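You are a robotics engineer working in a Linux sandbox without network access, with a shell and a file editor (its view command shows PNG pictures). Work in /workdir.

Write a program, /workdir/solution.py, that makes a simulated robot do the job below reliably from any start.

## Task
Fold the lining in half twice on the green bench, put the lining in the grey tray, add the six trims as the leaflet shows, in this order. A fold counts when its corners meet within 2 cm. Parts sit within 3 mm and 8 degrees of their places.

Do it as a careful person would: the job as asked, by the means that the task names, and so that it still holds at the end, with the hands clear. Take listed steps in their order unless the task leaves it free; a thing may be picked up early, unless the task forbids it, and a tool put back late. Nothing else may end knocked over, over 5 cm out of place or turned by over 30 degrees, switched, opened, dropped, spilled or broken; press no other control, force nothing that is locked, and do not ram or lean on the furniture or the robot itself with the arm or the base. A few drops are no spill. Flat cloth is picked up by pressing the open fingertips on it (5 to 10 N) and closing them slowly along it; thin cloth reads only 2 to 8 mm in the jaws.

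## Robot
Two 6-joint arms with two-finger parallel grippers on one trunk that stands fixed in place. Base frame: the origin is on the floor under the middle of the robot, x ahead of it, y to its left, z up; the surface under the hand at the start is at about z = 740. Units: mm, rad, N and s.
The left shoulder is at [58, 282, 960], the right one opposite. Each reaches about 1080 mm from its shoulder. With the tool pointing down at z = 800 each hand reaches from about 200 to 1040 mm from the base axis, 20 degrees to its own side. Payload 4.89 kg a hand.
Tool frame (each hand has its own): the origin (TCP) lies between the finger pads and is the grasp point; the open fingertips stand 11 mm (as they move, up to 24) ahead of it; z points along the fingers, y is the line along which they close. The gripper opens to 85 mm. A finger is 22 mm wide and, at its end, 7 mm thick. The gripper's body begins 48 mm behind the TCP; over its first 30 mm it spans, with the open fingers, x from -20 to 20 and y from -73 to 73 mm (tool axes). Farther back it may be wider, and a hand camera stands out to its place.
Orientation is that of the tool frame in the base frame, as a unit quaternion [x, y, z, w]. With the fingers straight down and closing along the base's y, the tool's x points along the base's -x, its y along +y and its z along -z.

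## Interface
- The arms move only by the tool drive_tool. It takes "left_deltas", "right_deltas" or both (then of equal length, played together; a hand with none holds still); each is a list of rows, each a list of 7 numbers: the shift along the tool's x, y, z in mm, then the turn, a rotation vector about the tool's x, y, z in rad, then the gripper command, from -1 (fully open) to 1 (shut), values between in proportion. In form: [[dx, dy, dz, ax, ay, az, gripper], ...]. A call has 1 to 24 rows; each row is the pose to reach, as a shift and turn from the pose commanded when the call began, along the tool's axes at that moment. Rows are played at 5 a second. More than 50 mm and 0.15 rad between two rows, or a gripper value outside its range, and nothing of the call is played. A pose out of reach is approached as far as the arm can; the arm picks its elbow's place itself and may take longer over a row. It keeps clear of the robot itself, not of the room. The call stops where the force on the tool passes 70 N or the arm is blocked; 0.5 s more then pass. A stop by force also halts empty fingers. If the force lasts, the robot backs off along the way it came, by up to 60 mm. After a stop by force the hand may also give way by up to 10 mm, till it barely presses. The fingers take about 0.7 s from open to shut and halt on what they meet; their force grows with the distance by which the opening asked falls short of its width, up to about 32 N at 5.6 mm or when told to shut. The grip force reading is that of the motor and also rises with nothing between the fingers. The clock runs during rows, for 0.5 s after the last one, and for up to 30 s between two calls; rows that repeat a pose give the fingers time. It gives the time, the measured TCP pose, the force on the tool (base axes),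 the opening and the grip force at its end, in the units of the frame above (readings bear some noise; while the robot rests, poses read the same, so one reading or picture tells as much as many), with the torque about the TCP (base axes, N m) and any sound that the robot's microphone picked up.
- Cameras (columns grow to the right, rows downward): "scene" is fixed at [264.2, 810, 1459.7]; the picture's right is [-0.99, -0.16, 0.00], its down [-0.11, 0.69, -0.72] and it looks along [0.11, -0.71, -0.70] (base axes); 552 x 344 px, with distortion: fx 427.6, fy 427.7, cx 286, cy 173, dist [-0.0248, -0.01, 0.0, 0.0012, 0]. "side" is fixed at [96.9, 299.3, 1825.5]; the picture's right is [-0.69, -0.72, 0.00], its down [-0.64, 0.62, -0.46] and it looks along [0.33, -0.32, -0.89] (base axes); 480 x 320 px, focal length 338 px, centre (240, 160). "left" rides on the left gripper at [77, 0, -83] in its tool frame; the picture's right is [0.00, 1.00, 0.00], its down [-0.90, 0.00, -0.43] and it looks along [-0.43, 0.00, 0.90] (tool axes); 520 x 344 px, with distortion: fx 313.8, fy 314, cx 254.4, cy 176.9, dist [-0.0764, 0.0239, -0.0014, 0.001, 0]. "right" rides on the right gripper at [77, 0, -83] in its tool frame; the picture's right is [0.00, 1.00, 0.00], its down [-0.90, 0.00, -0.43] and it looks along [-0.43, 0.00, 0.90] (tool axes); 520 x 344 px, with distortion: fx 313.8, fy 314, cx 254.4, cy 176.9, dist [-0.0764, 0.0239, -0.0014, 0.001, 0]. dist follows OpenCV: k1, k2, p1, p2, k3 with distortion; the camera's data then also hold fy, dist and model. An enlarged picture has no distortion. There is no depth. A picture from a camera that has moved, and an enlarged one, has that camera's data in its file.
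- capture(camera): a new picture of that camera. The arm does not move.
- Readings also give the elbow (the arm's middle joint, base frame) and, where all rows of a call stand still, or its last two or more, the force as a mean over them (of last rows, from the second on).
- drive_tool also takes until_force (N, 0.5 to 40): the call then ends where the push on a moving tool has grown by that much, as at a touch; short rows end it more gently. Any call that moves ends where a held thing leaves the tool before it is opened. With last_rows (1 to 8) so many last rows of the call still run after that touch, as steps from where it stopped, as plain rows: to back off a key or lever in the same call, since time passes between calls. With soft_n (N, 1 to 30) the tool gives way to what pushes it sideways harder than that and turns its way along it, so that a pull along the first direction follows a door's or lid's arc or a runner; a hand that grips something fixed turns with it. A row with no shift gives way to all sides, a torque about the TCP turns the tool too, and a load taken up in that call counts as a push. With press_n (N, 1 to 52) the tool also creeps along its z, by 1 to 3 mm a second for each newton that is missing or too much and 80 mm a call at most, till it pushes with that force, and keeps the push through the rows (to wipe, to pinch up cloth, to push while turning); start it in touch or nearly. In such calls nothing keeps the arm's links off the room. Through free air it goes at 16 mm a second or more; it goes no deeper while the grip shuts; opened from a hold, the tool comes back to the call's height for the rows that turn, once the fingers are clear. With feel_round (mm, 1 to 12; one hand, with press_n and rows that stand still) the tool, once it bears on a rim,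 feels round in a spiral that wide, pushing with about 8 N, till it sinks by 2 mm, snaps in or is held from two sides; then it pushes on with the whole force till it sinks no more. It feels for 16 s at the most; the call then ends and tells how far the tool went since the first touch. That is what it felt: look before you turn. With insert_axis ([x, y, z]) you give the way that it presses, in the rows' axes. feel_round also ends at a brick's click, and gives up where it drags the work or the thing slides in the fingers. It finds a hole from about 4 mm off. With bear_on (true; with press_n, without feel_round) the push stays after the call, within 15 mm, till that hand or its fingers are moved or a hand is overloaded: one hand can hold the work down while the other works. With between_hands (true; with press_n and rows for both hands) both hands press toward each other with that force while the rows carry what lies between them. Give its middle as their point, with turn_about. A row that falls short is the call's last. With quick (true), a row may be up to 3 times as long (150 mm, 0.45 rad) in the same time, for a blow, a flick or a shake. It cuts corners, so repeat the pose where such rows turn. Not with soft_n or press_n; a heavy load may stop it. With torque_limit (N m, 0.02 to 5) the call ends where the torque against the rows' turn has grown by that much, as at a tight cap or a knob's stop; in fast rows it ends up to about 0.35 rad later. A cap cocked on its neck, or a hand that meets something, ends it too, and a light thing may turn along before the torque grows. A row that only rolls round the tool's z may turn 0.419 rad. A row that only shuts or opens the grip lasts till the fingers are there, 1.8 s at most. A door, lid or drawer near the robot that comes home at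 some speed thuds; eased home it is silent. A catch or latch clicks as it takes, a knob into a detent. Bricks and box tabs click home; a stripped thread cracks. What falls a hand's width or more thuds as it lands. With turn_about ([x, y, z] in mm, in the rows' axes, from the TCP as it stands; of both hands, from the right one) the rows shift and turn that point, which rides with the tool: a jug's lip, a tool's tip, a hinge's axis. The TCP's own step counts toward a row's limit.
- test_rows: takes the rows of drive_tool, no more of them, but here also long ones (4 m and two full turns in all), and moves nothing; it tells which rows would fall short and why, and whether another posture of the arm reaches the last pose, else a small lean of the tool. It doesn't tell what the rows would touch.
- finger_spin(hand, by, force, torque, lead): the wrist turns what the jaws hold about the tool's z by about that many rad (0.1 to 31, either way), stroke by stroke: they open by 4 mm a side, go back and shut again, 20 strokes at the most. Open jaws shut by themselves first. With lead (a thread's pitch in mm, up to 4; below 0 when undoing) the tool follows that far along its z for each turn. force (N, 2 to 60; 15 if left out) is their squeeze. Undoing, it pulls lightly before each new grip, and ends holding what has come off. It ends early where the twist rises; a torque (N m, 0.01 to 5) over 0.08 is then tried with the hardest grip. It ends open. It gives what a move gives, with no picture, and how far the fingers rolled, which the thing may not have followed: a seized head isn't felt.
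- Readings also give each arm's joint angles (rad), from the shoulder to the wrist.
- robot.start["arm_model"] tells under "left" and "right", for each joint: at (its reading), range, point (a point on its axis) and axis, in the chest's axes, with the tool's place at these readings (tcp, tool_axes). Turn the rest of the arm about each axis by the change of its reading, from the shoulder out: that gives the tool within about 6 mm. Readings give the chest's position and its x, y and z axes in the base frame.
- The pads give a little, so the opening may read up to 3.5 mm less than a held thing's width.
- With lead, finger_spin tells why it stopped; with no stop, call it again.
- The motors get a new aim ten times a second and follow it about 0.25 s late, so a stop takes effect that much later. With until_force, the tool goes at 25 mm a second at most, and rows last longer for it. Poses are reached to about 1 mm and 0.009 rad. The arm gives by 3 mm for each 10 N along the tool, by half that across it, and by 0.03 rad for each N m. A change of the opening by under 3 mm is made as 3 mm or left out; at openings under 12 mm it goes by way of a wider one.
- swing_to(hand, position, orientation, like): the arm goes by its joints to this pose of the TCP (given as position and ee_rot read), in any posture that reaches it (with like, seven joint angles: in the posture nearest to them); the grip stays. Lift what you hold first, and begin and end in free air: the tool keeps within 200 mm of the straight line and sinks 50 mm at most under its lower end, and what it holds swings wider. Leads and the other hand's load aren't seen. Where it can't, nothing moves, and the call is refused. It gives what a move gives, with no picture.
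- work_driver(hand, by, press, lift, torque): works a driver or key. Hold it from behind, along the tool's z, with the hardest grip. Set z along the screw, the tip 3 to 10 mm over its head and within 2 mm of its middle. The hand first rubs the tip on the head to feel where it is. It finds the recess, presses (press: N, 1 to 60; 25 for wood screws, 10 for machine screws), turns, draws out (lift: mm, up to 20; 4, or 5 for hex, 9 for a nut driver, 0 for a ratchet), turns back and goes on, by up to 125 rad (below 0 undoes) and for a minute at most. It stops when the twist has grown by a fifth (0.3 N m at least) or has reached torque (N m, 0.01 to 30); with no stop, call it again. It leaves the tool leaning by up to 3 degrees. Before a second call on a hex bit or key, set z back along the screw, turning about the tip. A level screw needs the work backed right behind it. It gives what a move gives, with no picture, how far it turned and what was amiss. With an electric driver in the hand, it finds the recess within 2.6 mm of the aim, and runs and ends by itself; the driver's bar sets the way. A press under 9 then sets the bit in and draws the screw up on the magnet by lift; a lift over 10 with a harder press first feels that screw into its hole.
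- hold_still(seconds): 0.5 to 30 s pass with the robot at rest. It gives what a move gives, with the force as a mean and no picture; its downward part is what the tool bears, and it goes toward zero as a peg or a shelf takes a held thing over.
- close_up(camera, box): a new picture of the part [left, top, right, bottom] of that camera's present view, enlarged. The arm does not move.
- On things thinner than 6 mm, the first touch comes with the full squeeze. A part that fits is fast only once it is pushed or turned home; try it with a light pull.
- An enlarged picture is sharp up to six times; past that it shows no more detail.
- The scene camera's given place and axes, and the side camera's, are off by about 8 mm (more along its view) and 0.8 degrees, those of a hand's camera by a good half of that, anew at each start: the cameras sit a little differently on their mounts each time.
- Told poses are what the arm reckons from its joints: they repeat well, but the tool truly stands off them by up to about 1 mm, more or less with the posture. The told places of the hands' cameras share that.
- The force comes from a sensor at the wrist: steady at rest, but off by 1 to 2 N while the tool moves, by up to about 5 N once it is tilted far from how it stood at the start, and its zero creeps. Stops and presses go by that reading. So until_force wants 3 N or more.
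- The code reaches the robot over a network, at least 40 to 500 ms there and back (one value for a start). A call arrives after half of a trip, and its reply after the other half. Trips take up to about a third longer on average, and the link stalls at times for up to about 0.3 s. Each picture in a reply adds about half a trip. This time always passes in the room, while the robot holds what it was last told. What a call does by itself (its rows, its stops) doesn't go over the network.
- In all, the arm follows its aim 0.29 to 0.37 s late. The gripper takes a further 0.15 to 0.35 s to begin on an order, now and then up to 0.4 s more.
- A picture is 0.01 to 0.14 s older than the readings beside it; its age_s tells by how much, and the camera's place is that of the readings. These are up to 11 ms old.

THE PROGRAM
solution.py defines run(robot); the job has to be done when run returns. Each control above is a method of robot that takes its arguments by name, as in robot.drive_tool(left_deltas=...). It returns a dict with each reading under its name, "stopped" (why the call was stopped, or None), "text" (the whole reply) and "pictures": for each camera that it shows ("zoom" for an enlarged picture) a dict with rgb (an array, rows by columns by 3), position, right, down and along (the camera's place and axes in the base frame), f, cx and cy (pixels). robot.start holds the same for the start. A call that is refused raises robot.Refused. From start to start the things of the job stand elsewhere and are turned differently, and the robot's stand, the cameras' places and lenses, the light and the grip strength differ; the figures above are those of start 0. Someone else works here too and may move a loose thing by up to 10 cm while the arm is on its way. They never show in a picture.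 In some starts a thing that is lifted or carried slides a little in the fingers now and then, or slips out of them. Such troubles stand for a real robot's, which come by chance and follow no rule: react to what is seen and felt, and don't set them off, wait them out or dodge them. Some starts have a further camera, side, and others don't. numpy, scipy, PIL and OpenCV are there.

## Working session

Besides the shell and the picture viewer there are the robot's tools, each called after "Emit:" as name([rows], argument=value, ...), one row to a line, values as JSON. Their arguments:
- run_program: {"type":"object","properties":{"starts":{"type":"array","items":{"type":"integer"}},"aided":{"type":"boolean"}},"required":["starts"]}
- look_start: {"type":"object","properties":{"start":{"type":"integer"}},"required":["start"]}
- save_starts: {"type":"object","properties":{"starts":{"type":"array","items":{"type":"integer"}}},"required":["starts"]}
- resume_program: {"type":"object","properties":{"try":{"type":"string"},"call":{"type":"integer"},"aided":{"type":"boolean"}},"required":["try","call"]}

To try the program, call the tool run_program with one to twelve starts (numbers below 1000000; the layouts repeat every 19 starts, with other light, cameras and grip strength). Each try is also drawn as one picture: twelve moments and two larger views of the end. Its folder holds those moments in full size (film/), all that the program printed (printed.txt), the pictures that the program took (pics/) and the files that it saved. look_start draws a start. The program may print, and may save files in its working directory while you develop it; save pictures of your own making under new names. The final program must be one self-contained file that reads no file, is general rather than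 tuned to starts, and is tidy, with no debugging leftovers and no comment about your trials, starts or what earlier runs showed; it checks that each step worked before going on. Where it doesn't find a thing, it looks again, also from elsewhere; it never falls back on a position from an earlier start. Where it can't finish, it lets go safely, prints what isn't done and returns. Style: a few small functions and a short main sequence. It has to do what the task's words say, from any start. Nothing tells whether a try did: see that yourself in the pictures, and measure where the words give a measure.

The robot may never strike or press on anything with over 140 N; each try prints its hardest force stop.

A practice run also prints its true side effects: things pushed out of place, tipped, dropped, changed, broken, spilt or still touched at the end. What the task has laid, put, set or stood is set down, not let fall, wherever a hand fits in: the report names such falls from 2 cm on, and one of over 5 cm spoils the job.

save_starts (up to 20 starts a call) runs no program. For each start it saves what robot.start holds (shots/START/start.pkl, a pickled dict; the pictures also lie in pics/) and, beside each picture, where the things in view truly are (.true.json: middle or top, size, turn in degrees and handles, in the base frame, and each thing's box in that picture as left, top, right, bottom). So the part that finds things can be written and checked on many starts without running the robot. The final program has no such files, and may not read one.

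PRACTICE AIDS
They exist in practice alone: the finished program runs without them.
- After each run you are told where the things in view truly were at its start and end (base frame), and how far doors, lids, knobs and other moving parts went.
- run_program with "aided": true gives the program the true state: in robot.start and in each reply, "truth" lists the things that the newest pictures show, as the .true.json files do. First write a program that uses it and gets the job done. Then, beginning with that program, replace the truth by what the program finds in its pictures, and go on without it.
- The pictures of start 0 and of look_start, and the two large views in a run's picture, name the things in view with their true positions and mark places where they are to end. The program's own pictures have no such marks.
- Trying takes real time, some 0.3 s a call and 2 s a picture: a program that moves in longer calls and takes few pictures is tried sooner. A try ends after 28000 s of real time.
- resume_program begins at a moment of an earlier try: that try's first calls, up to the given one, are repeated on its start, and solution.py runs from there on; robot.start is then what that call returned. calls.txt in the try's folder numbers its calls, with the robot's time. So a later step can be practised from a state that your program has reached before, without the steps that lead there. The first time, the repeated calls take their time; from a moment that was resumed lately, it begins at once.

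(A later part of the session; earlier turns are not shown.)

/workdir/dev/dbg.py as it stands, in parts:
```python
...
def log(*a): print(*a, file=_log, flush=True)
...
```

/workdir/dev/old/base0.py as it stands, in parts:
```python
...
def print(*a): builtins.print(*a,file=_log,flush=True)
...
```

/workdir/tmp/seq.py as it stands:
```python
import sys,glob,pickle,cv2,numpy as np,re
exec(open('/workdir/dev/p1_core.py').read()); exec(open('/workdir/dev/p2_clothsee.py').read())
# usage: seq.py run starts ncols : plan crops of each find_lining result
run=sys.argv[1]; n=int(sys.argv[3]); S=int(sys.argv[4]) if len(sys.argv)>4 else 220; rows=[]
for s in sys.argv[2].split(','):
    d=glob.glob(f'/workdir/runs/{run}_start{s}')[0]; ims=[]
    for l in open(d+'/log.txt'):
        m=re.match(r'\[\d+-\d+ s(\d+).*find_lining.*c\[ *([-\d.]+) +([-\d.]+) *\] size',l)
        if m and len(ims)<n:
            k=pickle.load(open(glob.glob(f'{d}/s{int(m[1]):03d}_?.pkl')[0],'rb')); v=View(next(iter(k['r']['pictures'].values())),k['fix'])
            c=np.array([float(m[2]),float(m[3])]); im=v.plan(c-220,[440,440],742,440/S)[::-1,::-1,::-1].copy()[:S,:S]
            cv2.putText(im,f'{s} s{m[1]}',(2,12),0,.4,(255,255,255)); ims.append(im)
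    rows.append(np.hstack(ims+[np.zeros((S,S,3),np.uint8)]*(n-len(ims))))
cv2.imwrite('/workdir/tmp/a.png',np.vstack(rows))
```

Emit:
run_program(starts=[381,385,386,394,396,398,391,384,397,392,387,395], aided=true)

```text
start 381: the program ran to its end; ended at 769 s after 344 calls; force stops 1, the hardest at 70 N; side effects: lining is still touched; picture: runs/057_start381/film.png
truly, at the start (base frame, mm): lining middle [535.0, -412.0, 753.0], its own corners [[493.0, -449.0, 741.0], [447.0, -378.0, 741.0], [543.0, -260.0, 741.0], [619.0, -509.0, 741.0]], 39% lying open; green bench top [670.0, 75.0, 740.0], turned 90.0 degrees; grey tray top [410.0, 120.0, 746.0], turned -90.0 degrees; small webbing roll middle [586.0, 300.0, 761.0], turned -94.0 degrees; small thread cone middle [585.0, 474.0, 759.0], turned 177.0 degrees; zip tape roll middle [476.0, 308.0, 764.0], turned -94.0 degrees; wound bobbin middle [457.0, 366.0, 755.0], turned 154.0 degrees; wound bobbin middle [401.0, 367.0, 755.0], turned 131.0 degrees; strap buckle middle [313.0, 347.0, 757.0], turned -23.0 degrees; grey tray middle [470.0, 120.0, 774.0], turned -90.0 degrees; tray leaflet middle [740.0, -60.0, 873.0], turned -90.0 degrees; trims board middle [464.0, 344.0, 747.0], turned -94.0 degrees; roll of pouch cloth middle [904.0, -450.0, 782.0], turned -180.0 degrees
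truly, at the end (base frame, mm): lining middle [412.0, 117.0, 749.0], its own corners [[487.0, 41.0, 753.0], [480.0, 37.0, 752.0], [479.0, 43.0, 748.0], [481.0, 44.0, 747.0]], 26% lying open; green bench top [670.0, 75.0, 740.0], turned 90.0 degrees; grey tray top [410.0, 120.0, 746.0], turned -90.0 degrees; small webbing roll middle [586.0, 300.0, 761.0], turned -94.0 degrees; small thread cone middle [585.0, 474.0, 759.0], turned 177.0 degrees; zip tape roll middle [476.0, 308.0, 764.0], turned -94.0 degrees; wound bobbin middle [457.0, 366.0, 755.0], turned 154.0 degrees; wound bobbin middle [401.0, 367.0, 755.0], turned 131.0 degrees; strap buckle middle [313.0, 347.0, 757.0], turned -23.0 degrees; grey tray middle [470.0, 120.0, 774.0], turned -90.0 degrees; trims board middle [464.0, 344.0, 747.0], turned -94.0 degrees; tray leaflet middle [740.0, -60.0, 873.0], turned -90.0 degrees

start 385: the program ran to its end; ended at 876 s after 411 calls; force stops 3, the hardest at 70 N; side effects: none; picture: runs/057_start385/film.png
truly, at the start (base frame, mm): lining middle [456.0, -364.0, 753.0], its own corners [[418.0, -397.0, 741.0], [369.0, -333.0, 741.0], [444.0, -219.0, 741.0], [556.0, -455.0, 741.0]], 38% lying open; green bench top [620.0, 125.0, 740.0], turned 90.0 degrees; grey tray top [360.0, 170.0, 746.0], turned -90.0 degrees; small webbing roll middle [545.0, 360.0, 761.0], turned -87.0 degrees; small thread cone middle [517.0, 528.0, 759.0], turned -20.0 degrees; zip tape roll middle [421.0, 362.0, 764.0], turned 98.0 degrees; wound bobbin middle [363.0, 426.0, 755.0], turned -87.0 degrees; wound bobbin middle [336.0, 363.0, 755.0], turned 163.0 degrees; strap buckle middle [274.0, 382.0, 758.0], turned 118.0 degrees; tray leaflet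 middle [690.0, -10.0, 873.0], turned -90.0 degrees; grey tray middle [420.0, 170.0, 774.0], turned -90.0 degrees; trims board middle [418.0, 389.0, 747.0], turned -87.0 degrees; roll of pouch cloth middle [854.0, -400.0, 782.0], turned -180.0 degrees
truly, at the end (base frame, mm): lining middle [357.0, 175.0, 750.0], its own corners [[442.0, 98.0, 750.0], [428.0, 105.0, 748.0], [427.0, 113.0, 747.0], [422.0, 87.0, 750.0]], 27% lying open; green bench top [620.0, 125.0, 740.0], turned 90.0 degrees; grey tray top [360.0, 170.0, 746.0], turned -90.0 degrees; small webbing roll middle [545.0, 360.0, 761.0], turned -87.0 degrees; small thread cone middle [517.0, 528.0, 759.0], turned -20.0 degrees; zip tape roll middle [421.0, 362.0, 764.0], turned 98.0 degrees; wound bobbin middle [363.0, 426.0, 755.0], turned -87.0 degrees; wound bobbin middle [336.0, 363.0, 755.0], turned 163.0 degrees; strap buckle middle [274.0, 382.0, 758.0], turned 118.0 degrees; grey tray middle [420.0, 170.0, 774.0], turned -90.0 degrees; trims board middle [418.0, 389.0, 747.0], turned -87.0 degrees; tray leaflet middle [690.0, -8.0, 873.0], turned -90.0 degrees

start 386: the program ran to its end; ended at 703 s after 400 calls; force stops 4, the hardest at 70 N; side effects: none; picture: runs/057_start386/film.png
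truly, at the start (base frame, mm): lining middle [458.0, -534.0, 754.0], its own corners [[429.0, -572.0, 741.0], [367.0, -522.0, 742.0], [404.0, -438.0, 749.0], [570.0, -592.0, 741.0]], 33% lying open; green bench top [620.0, 25.0, 740.0], turned 90.0 degrees; grey tray top [360.0, 70.0, 746.0], turned -90.0 degrees; small webbing roll middle [564.0, 312.0, 761.0], turned 98.0 degrees; small thread cone middle [442.0, 431.0, 759.0], turned -173.0 degrees; zip tape roll middle [418.0, 240.0, 764.0], turned -80.0 degrees; wound bobbin middle [317.0, 251.0, 755.0], turned -170.0 degrees; wound bobbin middle [321.0, 328.0, 755.0], turned 23.0 degrees; strap buckle middle [245.0, 306.0, 752.0], turned -90.0 degrees; tray leaflet middle [690.0, -110.0, 873.0], turned -90.0 degrees; roll of pouch cloth middle [854.0, -500.0, 782.0], turned -180.0 degrees; trims board middle [415.0, 290.0, 747.0], turned -90.0 degrees; grey tray middle [420.0, 70.0, 774.0], turned -90.0 degrees; roll of pouch cloth middle [969.0, -510.0, 790.0], turned -180.0 degrees
truly, at the end (base frame, mm): lining middle [445.0, -415.0, 747.0], its own corners [[341.0, -321.0, 741.0], [476.0, -314.0, 742.0], [510.0, -538.0, 741.0], [489.0, -545.0, 741.0]], 45% lying open; green bench top [620.0, 25.0, 740.0], turned 90.0 degrees; grey tray top [360.0, 70.0, 746.0], turned -90.0 degrees; small webbing roll middle [564.0, 312.0, 761.0], turned 98.0 degrees; small thread cone middle [442.0, 431.0, 759.0], turned -173.0 degrees; zip tape roll middle [418.0, 240.0, 764.0], turned -80.0 degrees; wound bobbin middle [317.0, 251.0, 755.0], turned -170.0 degrees; wound bobbin middle [321.0, 328.0, 755.0], turned 23.0 degrees; strap buckle middle [245.0, 306.0, 752.0], turned -90.0 degrees; trims board middle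 [415.0, 290.0, 747.0], turned -90.0 degrees

start 394: the program ran to its end; ended at 917 s after 443 calls; force stops 3, the hardest at 70 N; side effects: none; picture: runs/057_start394/film.png
truly, at the start (base frame, mm): lining middle [443.0, -378.0, 754.0], its own corners [[403.0, -411.0, 740.0], [352.0, -354.0, 741.0], [453.0, -216.0, 741.0], [525.0, -474.0, 741.0]], 38% lying open; green bench top [620.0, 125.0, 740.0], turned 90.0 degrees; grey tray top [360.0, 170.0, 746.0], turned -90.0 degrees; small webbing roll middle [523.0, 372.0, 761.0], turned 145.0 degrees; small thread cone middle [513.0, 456.0, 788.0], turned -179.0 degrees; zip tape roll middle [428.0, 389.0, 764.0], turned -166.0 degrees; wound bobbin middle [362.0, 430.0, 755.0], turned -90.0 degrees; wound bobbin middle [359.0, 326.0, 755.0], turned -111.0 degrees; strap buckle middle [305.0, 436.0, 758.0], turned -111.0 degrees; tray leaflet middle [690.0, -10.0, 873.0], turned -90.0 degrees; grey tray middle [420.0, 170.0, 774.0], turned -90.0 degrees; trims board middle [415.0, 390.0, 747.0], turned -90.0 degrees
truly, at the end (base frame, mm): lining middle [360.0, 156.0, 750.0], its own corners [[433.0, 87.0, 748.0], [434.0, 83.0, 747.0], [430.0, 81.0, 749.0], [409.0, 76.0, 747.0]], 25% lying open; green bench top [620.0, 125.0, 740.0], turned 90.0 degrees; grey tray top [360.0, 170.0, 746.0], turned -90.0 degrees; small webbing roll middle [523.0, 372.0, 761.0], turned 145.0 degrees; small thread cone middle [513.0, 456.0, 788.0], turned -179.0 degrees; zip tape roll middle [428.0, 389.0, 764.0], turned -166.0 degrees; wound bobbin middle [362.0, 430.0, 755.0], turned -90.0 degrees; wound bobbin middle [359.0, 326.0, 755.0], turned -111.0 degrees; strap buckle middle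 [305.0, 436.0, 758.0], turned -111.0 degrees; grey tray middle [420.0, 170.0, 774.0], turned -90.0 degrees; trims board middle [415.0, 390.0, 747.0], turned -90.0 degrees; tray leaflet middle [690.0, -10.0, 873.0], turned -90.0 degrees

start 396: the program ran to its end; ended at 822 s after 419 calls; force stops 1, the hardest at 70 N; side effects: none; picture: runs/057_start396/film.png
truly, at the start (base frame, mm): lining middle [484.0, -421.0, 756.0], its own corners [[457.0, -459.0, 741.0], [389.0, -440.0, 767.0], [439.0, -271.0, 741.0], [591.0, -467.0, 741.0]], 36% lying open; green bench top [670.0, 75.0, 740.0], turned 90.0 degrees; grey tray top [410.0, 120.0, 746.0], turned -90.0 degrees; small webbing roll middle [593.0, 299.0, 761.0], turned -92.0 degrees; small thread cone middle [627.0, 428.0, 783.0], turned 105.0 degrees; zip tape roll middle [484.0, 303.0, 764.0], turned -92.0 degrees; wound bobbin middle [418.0, 380.0, 755.0], turned -92.0 degrees; wound bobbin middle [431.0, 329.0, 755.0], turned -75.0 degrees; strap buckle middle [324.0, 328.0, 757.0], turned -50.0 degrees; grey tray middle [470.0, 120.0, 774.0], turned -90.0 degrees; trims board middle [470.0, 338.0, 747.0], turned -92.0 degrees; tray leaflet middle [740.0, -60.0, 873.0], turned -90.0 degrees; roll of pouch cloth middle [904.0, -450.0, 782.0], turned -180.0 degrees
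truly, at the end (base frame, mm): lining middle [503.0, -439.0, 742.0], its own corners [[722.0, -488.0, 741.0], [453.0, -650.0, 741.0], [290.0, -391.0, 741.0], [540.0, -265.0, 750.0]], 95% lying open; green bench top [670.0, 75.0, 740.0], turned 90.0 degrees; grey tray top [410.0, 120.0, 746.0], turned -90.0 degrees; small webbing roll middle [593.0, 299.0, 761.0], turned -92.0 degrees; small thread cone middle [627.0, 428.0, 783.0], turned 105.0 degrees; zip tape roll middle [484.0, 303.0, 764.0], turned -92.0 degrees; wound bobbin middle [418.0, 380.0, 755.0], turned -92.0 degrees; wound bobbin middle [431.0, 329.0, 755.0], turned -75.0 degrees; strap buckle middle [324.0, 328.0, 757.0], turned -50.0 degrees; trims board middle [470.0, 338.0, 747.0], turned -92.0 degrees; grey tray middle [470.0, 120.0, 774.0], turned -90.0 degrees

start 398: the program ran to its end; ended at 378 s after 192 calls; force stops 0; side effects: none; picture: runs/057_start398/film.png
truly, at the start (base frame, mm): lining middle [455.0, -415.0, 754.0], its own corners [[419.0, -426.0, 741.0], [384.0, -369.0, 742.0], [472.0, -260.0, 741.0], [524.0, -518.0, 741.0]], 36% lying open; green bench top [670.0, 75.0, 740.0], turned 90.0 degrees; grey tray top [410.0, 120.0, 746.0], turned -90.0 degrees; small webbing roll middle [580.0, 369.0, 761.0], turned -60.0 degrees; small thread cone middle [481.0, 385.0, 788.0], turned 36.0 degrees; zip tape roll middle [480.0, 293.0, 764.0], turned -135.0 degrees; wound bobbin middle [412.0, 380.0, 755.0], turned -90.0 degrees; wound bobbin middle [382.0, 281.0, 755.0], turned -16.0 degrees; strap buckle middle [348.0, 382.0, 758.0], turned 25.0 degrees; grey tray middle [470.0, 120.0, 774.0], turned -90.0 degrees; trims board middle [465.0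, 340.0, 747.0], turned -90.0 degrees; tray leaflet middle [740.0, -60.0, 873.0], turned -90.0 degrees
truly, at the end (base frame, mm): lining middle [415.0, 116.0, 749.0], its own corners [[495.0, 43.0, 749.0], [492.0, 40.0, 749.0], [488.0, 41.0, 748.0], [483.0, 43.0, 747.0]], 26% lying open; green bench top [670.0, 75.0, 740.0], turned 90.0 degrees; grey tray top [410.0, 120.0, 746.0], turned -90.0 degrees; small webbing roll middle [580.0, 369.0, 761.0], turned -60.0 degrees; small thread cone middle [481.0, 385.0, 788.0], turned 36.0 degrees; zip tape roll middle [480.0, 293.0, 764.0], turned -135.0 degrees; wound bobbin middle [412.0, 380.0, 755.0], turned -90.0 degrees; wound bobbin middle [382.0, 281.0, 755.0], turned -16.0 degrees; strap buckle middle [348.0, 382.0, 758.0], turned 25.0 degrees; grey tray middle [470.0, 120.0, 774.0], turned -90.0 degrees; trims board middle [465.0, 340.0, 747.0], turned -90.0 degrees; tray leaflet middle [740.0, -58.0, 873.0], turned -90.0 degrees

start 391: the program ran to its end; ended at 400 s after 199 calls; force stops 0; side effects: none; picture: runs/057_start391/film.png
truly, at the start (base frame, mm): lining middle [388.0, -415.0, 755.0], its own corners [[344.0, -440.0, 741.0], [321.0, -399.0, 762.0], [378.0, -278.0, 741.0], [446.0, -497.0, 742.0]], 33% lying open; green bench top [620.0, 125.0, 740.0], turned 90.0 degrees; grey tray top [360.0, 170.0, 746.0], turned -90.0 degrees; small webbing roll middle [564.0, 363.0, 761.0], turned -71.0 degrees; small thread cone middle [534.0, 444.0, 788.0], turned 84.0 degrees; zip tape roll middle [414.0, 367.0, 764.0], turned -91.0 degrees; wound bobbin middle [392.0, 429.0, 755.0], turned -50.0 degrees; wound bobbin middle [346.0, 378.0, 755.0], turned -91.0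 degrees; strap buckle middle [249.0, 362.0, 755.0], turned 133.0 degrees; tray leaflet middle [690.0, -10.0, 873.0], turned -90.0 degrees; grey tray middle [420.0, 170.0, 774.0], turned -90.0 degrees; trims board middle [400.0, 402.0, 747.0], turned -91.0 degrees; roll of pouch cloth middle [854.0, -400.0, 782.0], turned -180.0 degrees
truly, at the end (base frame, mm): lining middle [354.0, 170.0, 749.0], its own corners [[418.0, 86.0, 747.0], [431.0, 102.0, 750.0], [419.0, 84.0, 749.0], [419.0, 87.0, 748.0]], 27% lying open; green bench top [620.0, 125.0, 740.0], turned 90.0 degrees; grey tray top [360.0, 170.0, 746.0], turned -90.0 degrees; small webbing roll middle [564.0, 363.0, 761.0], turned -71.0 degrees; small thread cone middle [534.0, 444.0, 788.0], turned 84.0 degrees; zip tape roll middle [414.0, 367.0, 764.0], turned -91.0 degrees; wound bobbin middle [392.0, 429.0, 755.0], turned -50.0 degrees; wound bobbin middle [346.0, 378.0, 755.0], turned -91.0 degrees; strap buckle middle [249.0, 362.0, 755.0], turned 133.0 degrees; grey tray middle [420.0, 170.0, 774.0], turned -90.0 degrees; trims board middle [400.0, 402.0, 747.0], turned -91.0 degrees; tray leaflet middle [690.0, -10.0, 873.0], turned -90.0 degrees

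start 384: the program ran to its end; ended at 435 s after 231 calls; force stops 0; side effects: none; picture: runs/057_start384/film.png
truly, at the start (base frame, mm): lining middle [366.0, -433.0, 759.0], its own corners [[320.0, -468.0, 741.0], [298.0, -389.0, 747.0], [323.0, -369.0, 760.0], [451.0, -514.0, 741.0]], 27% lying open; green bench top [620.0, 125.0, 740.0], turned 90.0 degrees; grey tray top [360.0, 170.0, 746.0], turned -90.0 degrees; small webbing roll middle [543.0, 357.0, 761.0], turned 56.0 degrees; small thread cone middle [482.0, 448.0, 788.0], turned -81.0 degrees; zip tape roll middle [435.0, 351.0, 764.0], turned 38.0 degrees; wound bobbin middle [394.0, 424.0, 755.0], turned -47.0 degrees; wound bobbin middle [351.0, 334.0, 755.0], turned 75.0 degrees; strap buckle middle [274.0, 421.0, 759.0], turned -33.0 degrees; tray leaflet middle [691.0, -38.0, 873.0], turned -90.0 degrees; grey tray middle [420.0, 170.0, 774.0], turned -90.0 degrees; trims board middle [396.0, 383.0, 747.0], turned -91.0 degrees; roll of pouch cloth middle [854.0, -400.0, 782.0], turned -180.0 degrees
truly, at the end (base frame, mm): lining middle [364.0, 169.0, 749.0], its own corners [[431.0, 114.0, 747.0], [444.0, 80.0, 747.0], [436.0, 75.0, 747.0], [435.0, 114.0, 747.0]], 28% lying open; green bench top [620.0, 125.0, 740.0], turned 90.0 degrees; grey tray top [360.0, 170.0, 746.0], turned -90.0 degrees; small webbing roll middle [543.0, 357.0, 761.0], turned 56.0 degrees; small thread cone middle [482.0, 448.0, 788.0], turned -81.0 degrees; zip tape roll middle [435.0, 351.0, 764.0], turned 38.0 degrees; wound bobbin middle [394.0, 424.0, 755.0], turned -47.0 degrees; wound bobbin middle [351.0, 334.0, 755.0], turned 75.0 degrees; strap buckle middle [274.0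, 421.0, 759.0], turned -33.0 degrees; grey tray middle [420.0, 170.0, 774.0], turned -90.0 degrees; trims board middle [396.0, 383.0, 747.0], turned -91.0 degrees; tray leaflet middle [691.0, -38.0, 873.0], turned -90.0 degrees

start 397: the program ran to its end; ended at 1279 s after 524 calls; force stops 8, the hardest at 70 N; side effects: none; picture: runs/057_start397/film.png
truly, at the start (base frame, mm): lining middle [485.0, -383.0, 756.0], its own corners [[445.0, -404.0, 741.0], [433.0, -383.0, 754.0], [452.0, -308.0, 743.0], [557.0, -458.0, 741.0]], 26% lying open; green bench top [620.0, 125.0, 740.0], turned 90.0 degrees; grey tray top [360.0, 170.0, 746.0], turned -90.0 degrees; small webbing roll middle [543.0, 357.0, 761.0], turned -89.0 degrees; small thread cone middle [447.0, 481.0, 784.0], turned -148.0 degrees; zip tape roll middle [425.0, 341.0, 764.0], turned -79.0 degrees; wound bobbin middle [363.0, 428.0, 755.0], turned -89.0 degrees; wound bobbin middle [364.0, 363.0, 755.0], turned -89.0 degrees; strap buckle middle [275.0, 368.0, 758.0], turned 126.0 degrees; tray leaflet middle [692.0, -66.0, 873.0], turned -90.0 degrees; roll of pouch cloth middle [854.0, -400.0, 782.0], turned -180.0 degrees; grey tray middle [420.0, 170.0, 774.0], turned -90.0 degrees; trims board middle [417.0, 389.0, 747.0], turned -89.0 degrees; roll of pouch cloth middle [969.0, -410.0, 790.0], turned -180.0 degrees
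truly, at the end (base frame, mm): lining middle [417.0, -360.0, 752.0], its own corners [[415.0, -415.0, 747.0], [380.0, -436.0, 741.0], [313.0, -213.0, 741.0], [520.0, -350.0, 741.0]], 48% lying open; green bench top [620.0, 125.0, 740.0], turned 90.0 degrees; grey tray top [360.0, 170.0, 746.0], turned -90.0 degrees; small webbing roll middle [543.0, 357.0, 761.0], turned -89.0 degrees; small thread cone middle [447.0, 481.0, 784.0], turned -148.0 degrees; zip tape roll middle [425.0, 341.0, 764.0], turned -79.0 degrees; wound bobbin middle [363.0, 428.0, 755.0], turned -89.0 degrees; wound bobbin middle [364.0, 363.0, 755.0], turned -89.0 degrees; strap buckle middle [275.0, 368.0, 758.0], turned 126.0 degrees; trims board middle [417.0, 389.0, 747.0], turned -89.0 degrees; grey tray middle [420.0, 170.0, 774.0], turned -90.0 degrees

start 392: the program ran to its end; ended at 413 s after 202 calls; force stops 0; side effects: none; picture: runs/057_start392/film.png
truly, at the start (base frame, mm): lining middle [437.0, -505.0, 757.0], its own corners [[404.0, -528.0, 741.0], [350.0, -473.0, 741.0], [394.0, -463.0, 773.0], [513.0, -596.0, 741.0]], 28% lying open; green bench top [670.0, 75.0, 740.0], turned 90.0 degrees; grey tray top [410.0, 120.0, 746.0], turned -90.0 degrees; small webbing roll middle [490.0, 392.0, 761.0], turned 176.0 degrees; small thread cone middle [588.0, 473.0, 759.0], turned -164.0 degrees; zip tape roll middle [501.0, 302.0, 764.0], turned 120.0 degrees; wound bobbin middle [412.0, 380.0, 755.0], turned -90.0 degrees; wound bobbin middle [409.0, 332.0, 755.0], turned 83.0 degrees; strap buckle middle [327.0, 366.0, 759.0], turned 7.0 degrees; tray leaflet middle [740.0, -60.0, 873.0], turned -90.0 degrees; grey tray middle [470.0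, 120.0, 774.0], turned -90.0 degrees; trims board middle [465.0, 340.0, 747.0], turned -90.0 degrees
truly, at the end (base frame, mm): lining middle [422.0, 127.0, 750.0], its own corners [[489.0, 46.0, 747.0], [450.0, 93.0, 748.0], [493.0, 41.0, 749.0], [493.0, 48.0, 748.0]], 27% lying open; green bench top [670.0, 75.0, 740.0], turned 90.0 degrees; grey tray top [410.0, 120.0, 746.0], turned -90.0 degrees; small webbing roll middle [490.0, 392.0, 761.0], turned 176.0 degrees; small thread cone middle [588.0, 473.0, 759.0], turned -164.0 degrees; zip tape roll middle [501.0, 302.0, 764.0], turned 120.0 degrees; wound bobbin middle [412.0, 380.0, 755.0], turned -90.0 degrees; wound bobbin middle [409.0, 332.0, 755.0], turned 83.0 degrees; strap buckle middle [327.0, 366.0, 759.0], turned 7.0 degrees; grey tray middle [470.0, 120.0, 774.0], turned -90.0 degrees; trims board middle [465.0, 340.0, 747.0], turned -90.0 degrees; tray leaflet middle [740.0, -60.0, 873.0], turned -90.0 degrees

start 387: the program ran to its end; ended at 368 s after 196 calls; force stops 0; side effects: none; picture: runs/057_start387/film.png
truly, at the start (base frame, mm): lining middle [359.0, -552.0, 758.0], its own corners [[320.0, -564.0, 741.0], [282.0, -499.0, 750.0], [344.0, -476.0, 791.0], [409.0, -661.0, 741.0]], 29% lying open; green bench top [620.0, 25.0, 740.0], turned 90.0 degrees; grey tray top [360.0, 70.0, 746.0], turned -90.0 degrees; small webbing roll middle [563.0, 351.0, 761.0], turned -111.0 degrees; small thread cone middle [469.0, 332.0, 788.0], turned -87.0 degrees; zip tape roll middle [418.0, 257.0, 764.0], turned -87.0 degrees; wound bobbin middle [400.0, 317.0, 755.0], turned -38.0 degrees; wound bobbin middle [350.0, 264.0, 755.0], turned -87.0 degrees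; strap buckle middle [271.0, 353.0, 755.0], turned 64.0 degrees; grey tray middle [420.0, 70.0, 774.0], turned -90.0 degrees; trims board middle [401.0, 291.0, 747.0], turned -87.0 degrees; tray leaflet middle [690.0, -110.0, 873.0], turned -90.0 degrees
truly, at the end (base frame, mm): lining middle [361.0, 70.0, 750.0], its own corners [[434.0, -3.0, 747.0], [433.0, 1.0, 750.0], [431.0, -14.0, 749.0], [436.0, -4.0, 748.0]], 25% lying open; green bench top [620.0, 25.0, 740.0], turned 90.0 degrees; grey tray top [360.0, 70.0, 746.0], turned -90.0 degrees; small webbing roll middle [563.0, 351.0, 761.0], turned -111.0 degrees; small thread cone middle [469.0, 332.0, 788.0], turned -87.0 degrees; zip tape roll middle [418.0, 257.0, 764.0], turned -87.0 degrees; wound bobbin middle [400.0, 317.0, 755.0], turned -38.0 degrees; wound bobbin middle [350.0, 264.0, 755.0], turned -87.0 degrees; strap buckle middle [271.0, 353.0, 755.0], turned 64.0 degrees; grey tray middle [420.0, 70.0, 774.0], turned -90.0 degrees; trims board middle [401.0, 291.0, 747.0], turned -87.0 degrees; tray leaflet middle [690.0, -110.0, 873.0], turned -90.0 degrees

start 395: the program ran to its end; ended at 369 s after 173 calls; force stops 0; side effects: none; picture: runs/057_start395/film.png
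truly, at the start (base frame, mm): lining middle [479.0, -492.0, 757.0], its own corners [[443.0, -518.0, 741.0], [434.0, -497.0, 758.0], [440.0, -371.0, 741.0], [587.0, -550.0, 741.0]], 31% lying open; green bench top [670.0, 75.0, 740.0], turned 90.0 degrees; grey tray top [410.0, 120.0, 746.0], turned -90.0 degrees; small webbing roll middle [611.0, 299.0, 761.0], turned -123.0 degrees; small thread cone middle [539.0, 429.0, 784.0], turned -84.0 degrees; zip tape roll middle [480.0, 305.0, 764.0], turned -90.0 degrees; wound bobbin middle [370.0, 293.0, 755.0], turned 114.0 degrees; wound bobbin middle [411.0, 358.0, 755.0], turned -111.0 degrees; strap buckle middle [332.0, 344.0, 760.0], turned -177.0 degrees; grey tray middle [470.0, 120.0, 774.0], turned -90.0 degrees; tray leaflet middle [740.0, -60.0, 873.0], turned -90.0 degrees; trims board middle [465.0, 340.0, 747.0], turned -90.0 degrees
truly, at the end (base frame, mm): lining middle [409.0, 124.0, 749.0], its own corners [[478.0, 47.0, 747.0], [476.0, 54.0, 750.0], [465.0, 38.0, 751.0], [485.0, 48.0, 749.0]], 26% lying open; green bench top [670.0, 75.0, 740.0], turned 90.0 degrees; grey tray top [410.0, 120.0, 746.0], turned -90.0 degrees; small webbing roll middle [611.0, 299.0, 761.0], turned -123.0 degrees; small thread cone middle [539.0, 429.0, 784.0], turned -84.0 degrees; zip tape roll middle [480.0, 305.0, 764.0], turned -90.0 degrees; wound bobbin middle [370.0, 293.0, 755.0], turned 114.0 degrees; wound bobbin middle [411.0, 358.0, 755.0], turned -111.0 degrees; strap buckle middle [332.0, 344.0, 760.0], turned -177.0 degrees; grey tray middle [470.0, 120.0, 774.0], turned -90.0 degrees; trims board middle [465.0, 340.0, 747.0], turned -90.0 degrees; tray leaflet middle [740.0, -60.0, 873.0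], turned -90.0 degrees
```

```bash
cd /workdir; tmp/res 057 | sed -E 's/ at \[[^]]*\]//; s/ \{\}//; s/fill //'
```

```text
== 381 strip 999 acts: ppppppTUpppppppTpppTTTxx
 flat [268, 298, 315, 314] open 0.98 top 760.0
 strip True [6, 313, 4, 316] open 0.51 top 753.0
 flat [310, 313, 258, 261] open 0.89 top 762.0
 strip True [313, 6, 311, 6] open 0.5 top 754.0
 packet  size[163. 161.2] 0.966 rot 6 [[4, -4, 2], [0, -7, 1], [-3, 5, -1], [-1, 6, -1]] spread 13 top 758.0
 tray  size[161.1 159.5] 0.972 rot -2 [[3, -1, 2], [-1, -3, 2], [-1, 2, -2], [0, 3, -2]] spread 8 top 766.0
 FAILED a hand met something l[462.9 82.5 773.3] F[-0.8 0.1 2.8] g0.0/26.9 r[ 450.5 -419.6 1080.1] F[-0.1 0.8 -0.2] g84.8/0.0
== 384 None 25 acts: ppppppuppppT
 flat [299, 306, 316, 316] open 0.98 top 752.0
 strip True [8, 314, 6, 317] open 0.52 top 755.0
 packet  size[169.3 173.3] 0.948 rot 11 [[-12, 15, 0], [13, -13, 0], [5, -19, 0], [-5, 18, 0]] spread 39 top 761.0
 tray  size[162.8 177.1] 0.955 rot 2 [[-5, 18, 0], [7, -15, 0], [0, -20, 0], [-2, 18, 0]] spread 39 top 769.0
 smooth  size[162.6 177.8] 0.952 rot 1 [[-5, 18, 0], [7, -15, 0], [0, -20, 0], [-1, 18, 0]] spread 39 top 768.0
== 385 packet 999 acts: pppppppTxTxTxUppppppppppppT
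 flat [283, 227, 316, 312] open 0.94 top 765.0
 strip True [7, 314, 6, 316] open 0.51 top 755.0
 packet  size[170.2 159.2] 0.966 rot 13 [[-8, -4, 0], [7, 7, 1], [3, -3, 0], [-3, 0, 0]] spread 19 top 759.0
 flat [283, 241, 263, 313] open 0.94 top 754.0
 strip True [39, 298, 14, 315] open 0.52 top 756.0
 packet  size[171.3 169.5] 0.919 rot -6 [[12, -1, 0], [-1, 5, 0], [-1, 14, -2], [-9, -18, 2]] spread 33 top 765.0
 tray  size[168.8 164.6] 0.932 rot 1 [[12, -2, 1], [-2, 4, 0], [-3, 12, -2], [-7, -14, 1]] spread 27 top 770.0
 smooth  size[168.4 164.6] 0.937 rot -1 [[12, -2, 1], [-1, 4, 0], [-2, 12, -1], [-7, -13, 1]] spread 26 top 770.0
== 386 strip 999 acts: pppppppTxTxTxTxUppppppppppppppppppppx
 flat [309, 312, 314, 312] open 0.99 top 745.0
 strip True [4, 313, 3, 317] open 0.51 top 750.0
 FAILED the lining could not be spread flat l[ 450.8 379.4 1080.3] F[0. 0.1 0.4] g24.5/0.1 r[ 547.5 -472.5 1151.6] F[-0.5 0.7 1.1] g85.2/0.1
== 387 None 999 acts: pppppTpT
 flat [307, 313, 316, 315] open 0.99 top 744.0
 strip True [2, 313, 5, 318] open 0.51 top 753.0
 packet  size[167.2 160.1] 0.943 rot 13 [[-2, 3, -1], [4, 1, 1], [-1, -9, 0], [0, 3, 0]] spread 13 top 761.0
 tray  size[158. 161.9] 0.949 rot -0 [[0, 1, -1], [0, 6, 1], [-2, -9, 0], [2, 0, 0]] spread 16 top 778.0
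 smooth  size[158.7 161.7] 0.950 rot -2 [[0, 2, -1], [0, 6, 1], [-2, -9, 0], [2, 1, 0]] spread 15 top 778.0
== 391 None 25 acts: ppppppT
 flat [313, 311, 313, 314] open 0.99 top 746.0
 strip True [3, 315, 6, 316] open 0.52 top 752.0
 packet  size[165.9 164.1] 0.941 rot 11 [[-2, 0, 0], [5, 6, 1], [-2, -8, 0], [-1, 2, 0]] spread 16 top 760.0
 tray  size[165.5 160.3] 0.946 rot -3 [[-3, -3, -1], [9, 12, 1], [-2, -5, 0], [-2, -2, 0]] spread 21 top 766.0
 smooth  size[164.7 159.9] 0.956 rot -4 [[-3, -3, -1], [9, 12, 1], [-2, -5, 0], [-2, -2, 0]] spread 21 top 765.0
== 392 None 999 acts: pppppTTpp
 flat [313, 309, 314, 312] open 0.99 top 746.0
 strip True [6, 314, 7, 315] open 0.51 top 754.0
 packet  size[164.3 164.7] 0.940 rot 15 [[-4, -1, 0], [5, 5, 1], [-1, -8, 0], [0, 5, 0]] spread 15 top 763.0
 tray  size[163.3 160.9] 0.943 rot 1 [[-4, -4, -1], [7, 13, 1], [-3, -8, 0], [0, -1, -1]] spread 24 top 768.0
 smooth  size[159.5 174.8] 0.936 rot -1 [[7, -11, -1], [-31, 36, 0], [11, -16, 1], [11, -9, 0]] spread 67 top 782.0
== 394 tray 999 acts: ppppppxpppTpTxxUpppppppppppxTT
 flat [314, 314, 314, 313] open 1.0 top 744.0
 strip True [5, 314, 7, 317] open 0.52 top 755.0
 packet  size[164.2 163.6] 0.952 rot 18 [[-4, 1, 0], [6, 2, 1], [0, -8, 0], [-1, 3, 0]] spread 12 top 762.0
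 tray  size[162.2 158.8] 0.961 rot 1 [[-3, 1, -1], [4, 2, 0], [0, -4, 0], [-1, 1, 0]] spread 8 top 768.0
 FAILED a hand met something l[418.2 136.1 773.4] F[-0.7 0.1 2.6] g0.0/30.2 r[ 449.8 -419.5 1079.8] F[ 0.6 -0.3 0.4] g85.1/0.0
 flat [304, 178, 314, 316] open 0.86 top 776.0
 strip True [309, 2, 314, 4] open 0.51 top 765.0
 packet  size[164. 158.4] 0.948 rot 5 [[5, 10, 0], [7, 6, 0], [2, -7, 0], [-16, -10, 0]] spread 30 top 766.0
 tray  size[161.1 159.8] 0.935 rot -4 [[6, 5, 0], [7, 1, 0], [3, 0, 0], [-17, -6, 0]] spread 26 top 773.0
 smooth  size[161.5 159.7] 0.933 rot -5 [[6, 5, 0], [7, 1, 0], [3, 0, 1], [-17, -5, 0]] spread 26 top 773.0
== 395 None 999 acts: pppppp
 flat [306, 304, 313, 315] open 0.98 top 746.0
 strip True [8, 311, 10, 317] open 0.52 top 753.0
 packet  size[165.8 168.8] 0.941 rot 20 [[-1, 6, 0], [0, 0, 1], [-4, -17, 0], [5, 11, 0]] spread 29 top 761.0
 tray  size[165.8 162.5] 0.943 rot -2 [[2, 0, -1], [0, 7, 0], [-10, -8, 2], [8, 1, 0]] spread 20 top 768.0
 smooth  size[166. 162.6] 0.943 rot -4 [[2, 0, -2], [0, 7, 0], [-11, -8, 1], [9, 1, 0]] spread 22 top 767.0
== 396 None 25 acts: pppppppTpTpppTpppUpppppppupppppxuppppppx
 flat [302, 304, 313, 315] open 0.97 top 752.0
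 strip False [314, 36, 313, 5] open 0.52 top 761.0
 FAILED the lining could not be spread flat l[ 449.7 379.5 1080.6] F[ 0.3 0. -0.1] g23.5/0.1 r[ 595.7 -438. 1152.1] F[ 0.4 -0.6 1.1] g85.3/0.0
== 397 None 25 acts: ppppppupppxxxxxxxxxxxxxxpxxxxxUpxpppxppppupppppupppxpux
 FAILED the lining could not be spread flat l[ 449.2 380.3 1079.4] F[0.3 0.2 0. ] g85.1/0.0 r[ 504.3 -479.4 1151.2] F[-2.4 0.9 -1. ] g85.1/0.0
 FAILED the lining could not be spread flat l[ 449.1 380.3 1079.4] F[ 0.5 0.8 -0.7] g85.1/0.1 r[ 526.1 -363.4 1151.6] F[-2.4 0.1 -1.3] g85.1/0.1
== 398 None 999 acts: ppppppTT
 flat [272, 304, 272, 278] open 0.89 top 779.0
 strip True [314, 3, 318, 7] open 0.5 top 757.0
 packet  size[165.9 161.9] 0.973 rot 9 [[4, 0, 0], [2, -2, 0], [0, 0, 0], [-6, 0, -1]] spread 10 top 760.0
 tray  size[164.5 158.2] 0.974 rot 2 [[5, 0, 0], [3, -1, 0], [-2, 0, 0], [-6, 0, -1]] spread 11 top 760.0
 smooth  size[164.1 158.1] 0.978 rot 0 [[5, 1, 0], [2, -1, 0], [-1, 0, 0], [-6, 1, -1]] spread 12 top 760.0
```

```bash
cd /workdir; for s in 381 391 392 387 398; do grep -E "REL edge" runs/057_start$s/log.txt | sed -E 's/ +/ /g; s/ g0.*\] at/ at/' | cut -c1-120; done; for s in 385 386 394; do grep -B2 "passed its limit" runs/057_start$s/log.txt | grep -E "^\[|^ \[|!call" | sed -E 's/.*->/->/; s/ +/ /g; s/\(right.*//' | tr '\n' ' ' | cut -c1-700; echo; done; grep -E "FAILED|!call" runs/057_start397/log.txt | sed -E 's/call [0-9]+//; s/[0-9.]+/N/g' | cut -c1-170 | sort | uniq -c | sort -rn | head -6; grep -E "NOTE (corner|held|down|tail)" runs/057_start384/log.txt | sed -E 's/array//g; s/ +/ /g; s/ r\[.*//' | cut -c1-200;  grep -E "NOTE (pressed|hang)|\] pinch" runs/057_start396/log.txt | head -3 | cut -c1-250
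```

```text
REL edge 2.0 l[405.8 137.1 772.4] F[-0.7 0.8 5.9] at [423 94 748] spread 20 top 766.0
REL edge 6.0 l[404.9 132.5 772.4] F[0.5 1.6 5.2] at [422 89 748] spread 21 top 765.0
REL edge 0.0 l[467.8 94. 769.8] F[-1.1 0.9 3.2] at [491 54 747] spread 24 top 768.0
REL edge 4.5 l[468.2 88.5 773.1] F[ 0.5 0.2 10.9] at [490 50 748] spread 21 top 765.0
REL edge -0.5 l[412.8 36.7 772.4] F[-0.3 0.5 5.5] at [434 -1 748] spread 15 top 778.0
REL edge 4.5 l[412.1 32.1 772.4] F[0.4 1.1 5.1] at [434 -5 748] spread 15 top 778.0
REL edge 1.0 l[468.4 90. 772.7] F[-0.9 0.7 5.2] at [491 46 748] spread 11 top 760.0
REL edge 5.0 l[468.3 85.6 772.8] F[0. 1.5 4.9] at [490 42 748] spread 12 top 760.0
-> [[ 272.2 -261.3]  [ 309.6 -85.2]]   !call 114 drive_tool [('press_n', 7)] stopped=stopped in row 9  -> [[ 277.9 -245.3]  [ 329.3 -72.8]]   !call 124 drive_tool [('press_n', 7)] stopped=stopped in row 10  -> [[ 290.1 -206.6]  [ 362.4 -41.8]]   !call 133 drive_tool [('press_n', 7)] stopped=stopped in row 5  

-> [[ 294.4 -425.1]  [ 323. -267.7]]   !call 117 drive_tool [('press_n', 7)] stopped=stopped in row 20  -> [[ 310.6 -332. ]  [ 333.7 -255.4]]   !call 127 drive_tool [('press_n', 7)] stopped=stopped in row 6  -> [[ 315. -324.3]  [ 338.4 -258.3]]   !call 137 drive_tool [('press_n', 7)] stopped=stopped in row 7  -> [[ 318.5 -316. ]  [ 341.8 -250. ]]   !call 147 drive_tool [('press_n', 7)] stopped=stopped in row 7  

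-> [[ 297.9 -474. ]  [ 261.7 -521.9]]   !call 97 drive_tool [] stopped=stopped in row 1  ->   !call 221 drive_tool [('press_n', 5)] stopped=stopped in row 5 (left hand): the force on the tool passed its limit at 70 [] -> [[ 331.8 -429. ]  [ 287.9 -452.8]]   !call 343 drive_tool [('press_n', 7)] stopped=stopped in row 7  

      8     ! drive_tool [('press_n', N)] stopped=stopped in row N (right hand): the force on the tool passed its limit at N []
      5 pinch FAILED a hand met something
      5 open_tuck FAILED a hand met something
      4 pinch FAILED the lining could not be pinched up
      4 open_tuck FAILED the lining could not be pinched up
      3 slide FAILED a hand met something
 NOTE corner [495.3 -16.8 766.2] 0 9 [420. -79.7 879.2] TRUE [[504, -328, 741], [493, -17, 766], [499, -13, 776], [513, -325, 744]]
 NOTE held [([-28.7, 0.4, -21.6]), ([-25.8, -3.2, -30.4])] l[480.7 -25.9 791. ] F[-1.5 0.3 2.6] g2.0/37.8
 NOTE tail [ 496.2 -208.3] 8.112318611697123 114.10027233563164 [30.1 21.6] TRUE [[487, -212, 741], [513, -49, 942], [509, -50, 951], [495, -209, 743]]
 NOTE down [([-18.1, -25.1, -3.1]), ([-25.5, -20.3, -3.5])] l[ 466.7 -193.9 773.3] F[-10. -3. -2.7] g2.0/37.2
  NOTE pressed l[ 555.1 -235.1  765.7] F[ 0.4 -0.4  6.4] g2.0/19.9 r[ 430.6 -489.   766. ] F[-0.1 -0.5  1.5] g2.0/20.1
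[200-204 s32 t372 r492] pinch  {'left': '([ 555.1 -234.8] )', 'right': '([ 430.9 -489.2] )'} 42.0  ->  l[ 555.1 -235.1  765.7] F[ 0.4 -0.4  6.4] g2.0/19.9 r[ 430.6 -489.   766. ] F[-0.1 -0.5  1.5] g2.0/20.1
  NOTE hang [[-15, -384, -143], [-25, -381, -121], [-23, -67, -141], [6, -72, -142]]
```

```bash
cd /workdir; python3 - <<'E'
import cv2,glob,numpy as np,re
def pics(s,tag,n,off=0):
    L=open(f'/workdir/runs/057_start{s}/log.txt').read(); m=re.search(r's(\d+) t\d+ r\d+\] '+tag,L); k=int(m[1])+off
    return [cv2.resize(cv2.imread(glob.glob(f'/workdir/runs/057_start{s}/s{i:03d}_?.png')[0]),(350,232)) for i in range(k-n+1,k+1)]
rows=[pics(391,'smooth_top',2)+pics(392,'smooth_top',2,1),pics(384,'second_fold',3,1)+pics(396,'first_fold',1,1)]
cv2.imwrite('/workdir/tmp/b.png',np.vstack([np.hstack(r) for r in rows]))
E
python3 tmp/seq.py 057 396,397,386,384 14 100; python3 -c "
import cv2,numpy as np
cv2.imwrite('/workdir/tmp/a.png',np.vstack([cv2.imread('/workdir/tmp/b.png'),cv2.imread('/workdir/tmp/a.png')]))"
```

```text
(no output)
```

View /workdir/tmp/a.png

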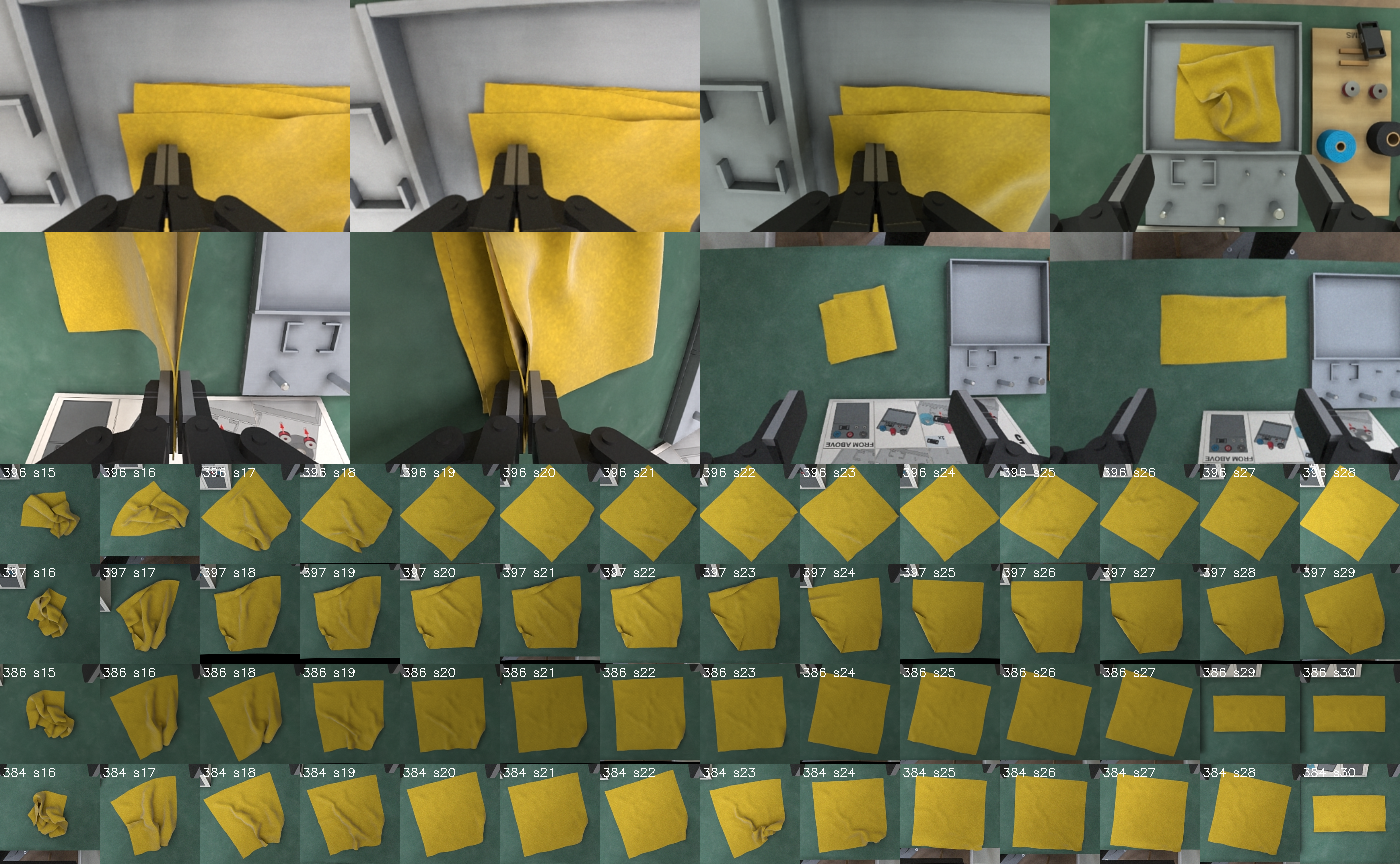

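```bash
cd /workdir; grep -h "NOTE pressed" runs/057_*/log.txt runs/055_*/log.txt | python3 -c "
import sys,re,numpy as np
for l in sys.stdin:
    a=[np.array(x.split(),float) for x in re.findall(r'\[([^]]*)\]',l)]
    if a[0][2]<780 and a[2][2]<780: print('L',a[0][2],a[1][2],'R',a[2][2],a[3][2],end=' | ')
"; echo; grep -h "RESULT strip" runs/057_*/log.txt runs/055_*/log.txt | python3 -c "
import sys,re,numpy as np
for l in sys.stdin:
    c=np.array(eval(re.search(r'\[\[.*\]\]',l)[0])); o=np.argsort(c[:,1]); print('fav' if abs(o[0]-o[1]) in (1,) and min(o[:2]) in (0,2) else 'unf', 'R',c[o[0]]-c[o[1]],o[:2],'L',c[max(o[2:])]-c[min(o[2:])],sorted(o[2:].tolist()),end=' | ')
" | sed 's/  */ /g' | fold -w 220; sed -n 1,5p runs/057_start391/calls.txt
```

```text
L 766.2 7.9 R 765.2 1.6 | L 765.8 6.2 R 765.2 7.4 | L 765.5 6.2 R 765.3 6.9 | L 765.6 6.1 R 765.1 51.2 | L 765.7 6.3 R 765.3 11.1 | L 765.2 9.2 R 765.4 3.8 | L 764.9 3.6 R 765.6 -11.3 | L 764.8 6.1 R 765.0 42.7 | L 765.3 6.0 R 765.3 6.4 | L 766.1 6.1 R 765.4 1.3 | L 766.0 6.6 R 765.0 7.4 | L 764.4 6.9 R 765.3 6.5 | L 765.7 6.4 R 766.0 1.5 | L 765.5 8.1 R 765.1 6.6 | L 765.6 6.9 R 765.3 8.5 | L 765.3 9.6 R 765.6 0.9 | L 764.9 7.4 R 766.0 1.9 | L 765.5 5.5 R 765.1 7.1 | L 765.2 6.1 R 765.4 6.7 | L 766.3 6.6 R 765.5 2.8 | L 765.3 6.2 R 765.0 38.9 | L 765.4 5.4 R 765.2 8.1 | L 764.9 3.9 R 766.0 1.6 | L 764.6 7.4 R 765.0 7.1 | L 765.9 5.6 R 765.1 24.9 | 
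unf R [-6 -1 -1] [0 3] L [2 4 0] [1, 2] | fav R [-6 -2 -1] [2 3] L [ 5 -4 -1] [0, 1] | unf R [-8 -2 -3] [0 3] L [4 5 1] [1, 2] | unf R [-7 -2 -1] [0 3] L [5 4 0] [1, 2] | unf R [ 9 -2 -11] [2 1] L [-36 16 0] [0, 3] | unf
 R [ 4 -1 1] [3 0] L [2 3 1] [1, 2] | unf R [ 2 -1 1] [3 0] L [4 4 0] [1, 2] | unf R [-1 -2 -2] [0 3] L [6 3 0] [1, 2] | unf R [-5 -4 -1] [0 3] L [6 5 1] [1, 2] | unf R [-5 -2 0] [0 3] L [5 5 0] [1, 2] | fav R [ 1 -2 -1]
 [1 0] L [ 3 -3 2] [2, 3] | unf R [-8 -2 0] [0 3] L [7 8 0] [1, 2] | fav R [36 0 1] [0 1] L [5 1 0] [2, 3] | fav R [ 6 -5 1] [2 3] L [ 3 -1 0] [0, 1] | fav R [ 3 -5 1] [2 3] L [ 2 -2 0] [0, 1] | unf R [-6 -2 0] [0 3] L [
6 6 0] [1, 2] | unf R [-6 -2 0] [0 3] L [4 3 0] [1, 2] | unf R [-1 -2 0] [0 3] L [5 7 1] [1, 2] | unf R [-7 -1 0] [0 3] L [4 7 0] [1, 2] | unf R [ 2 -6 1] [3 0] L [ 6 -2 0] [1, 2] | unf R [-3 -3 -1] [0 3] L [3 3 0] [1, 2
] | unf R [ 0 -10 2] [3 0] L [39 -9 0] [1, 2] | fav R [ 2 -9 0] [0 1] L [ 6 -10 0] [2, 3] | unf R [-5 -2 0] [0 3] L [5 4 0] [1, 2] | unf R [-3 -3 0] [0 3] L [2 6 0] [1, 2] | 1 1.9 s drive_tool
2 4.7 s drive_tool
3 5.8 s hold_still
4 6.0 s capture
5 7.4 s drive_tool
```

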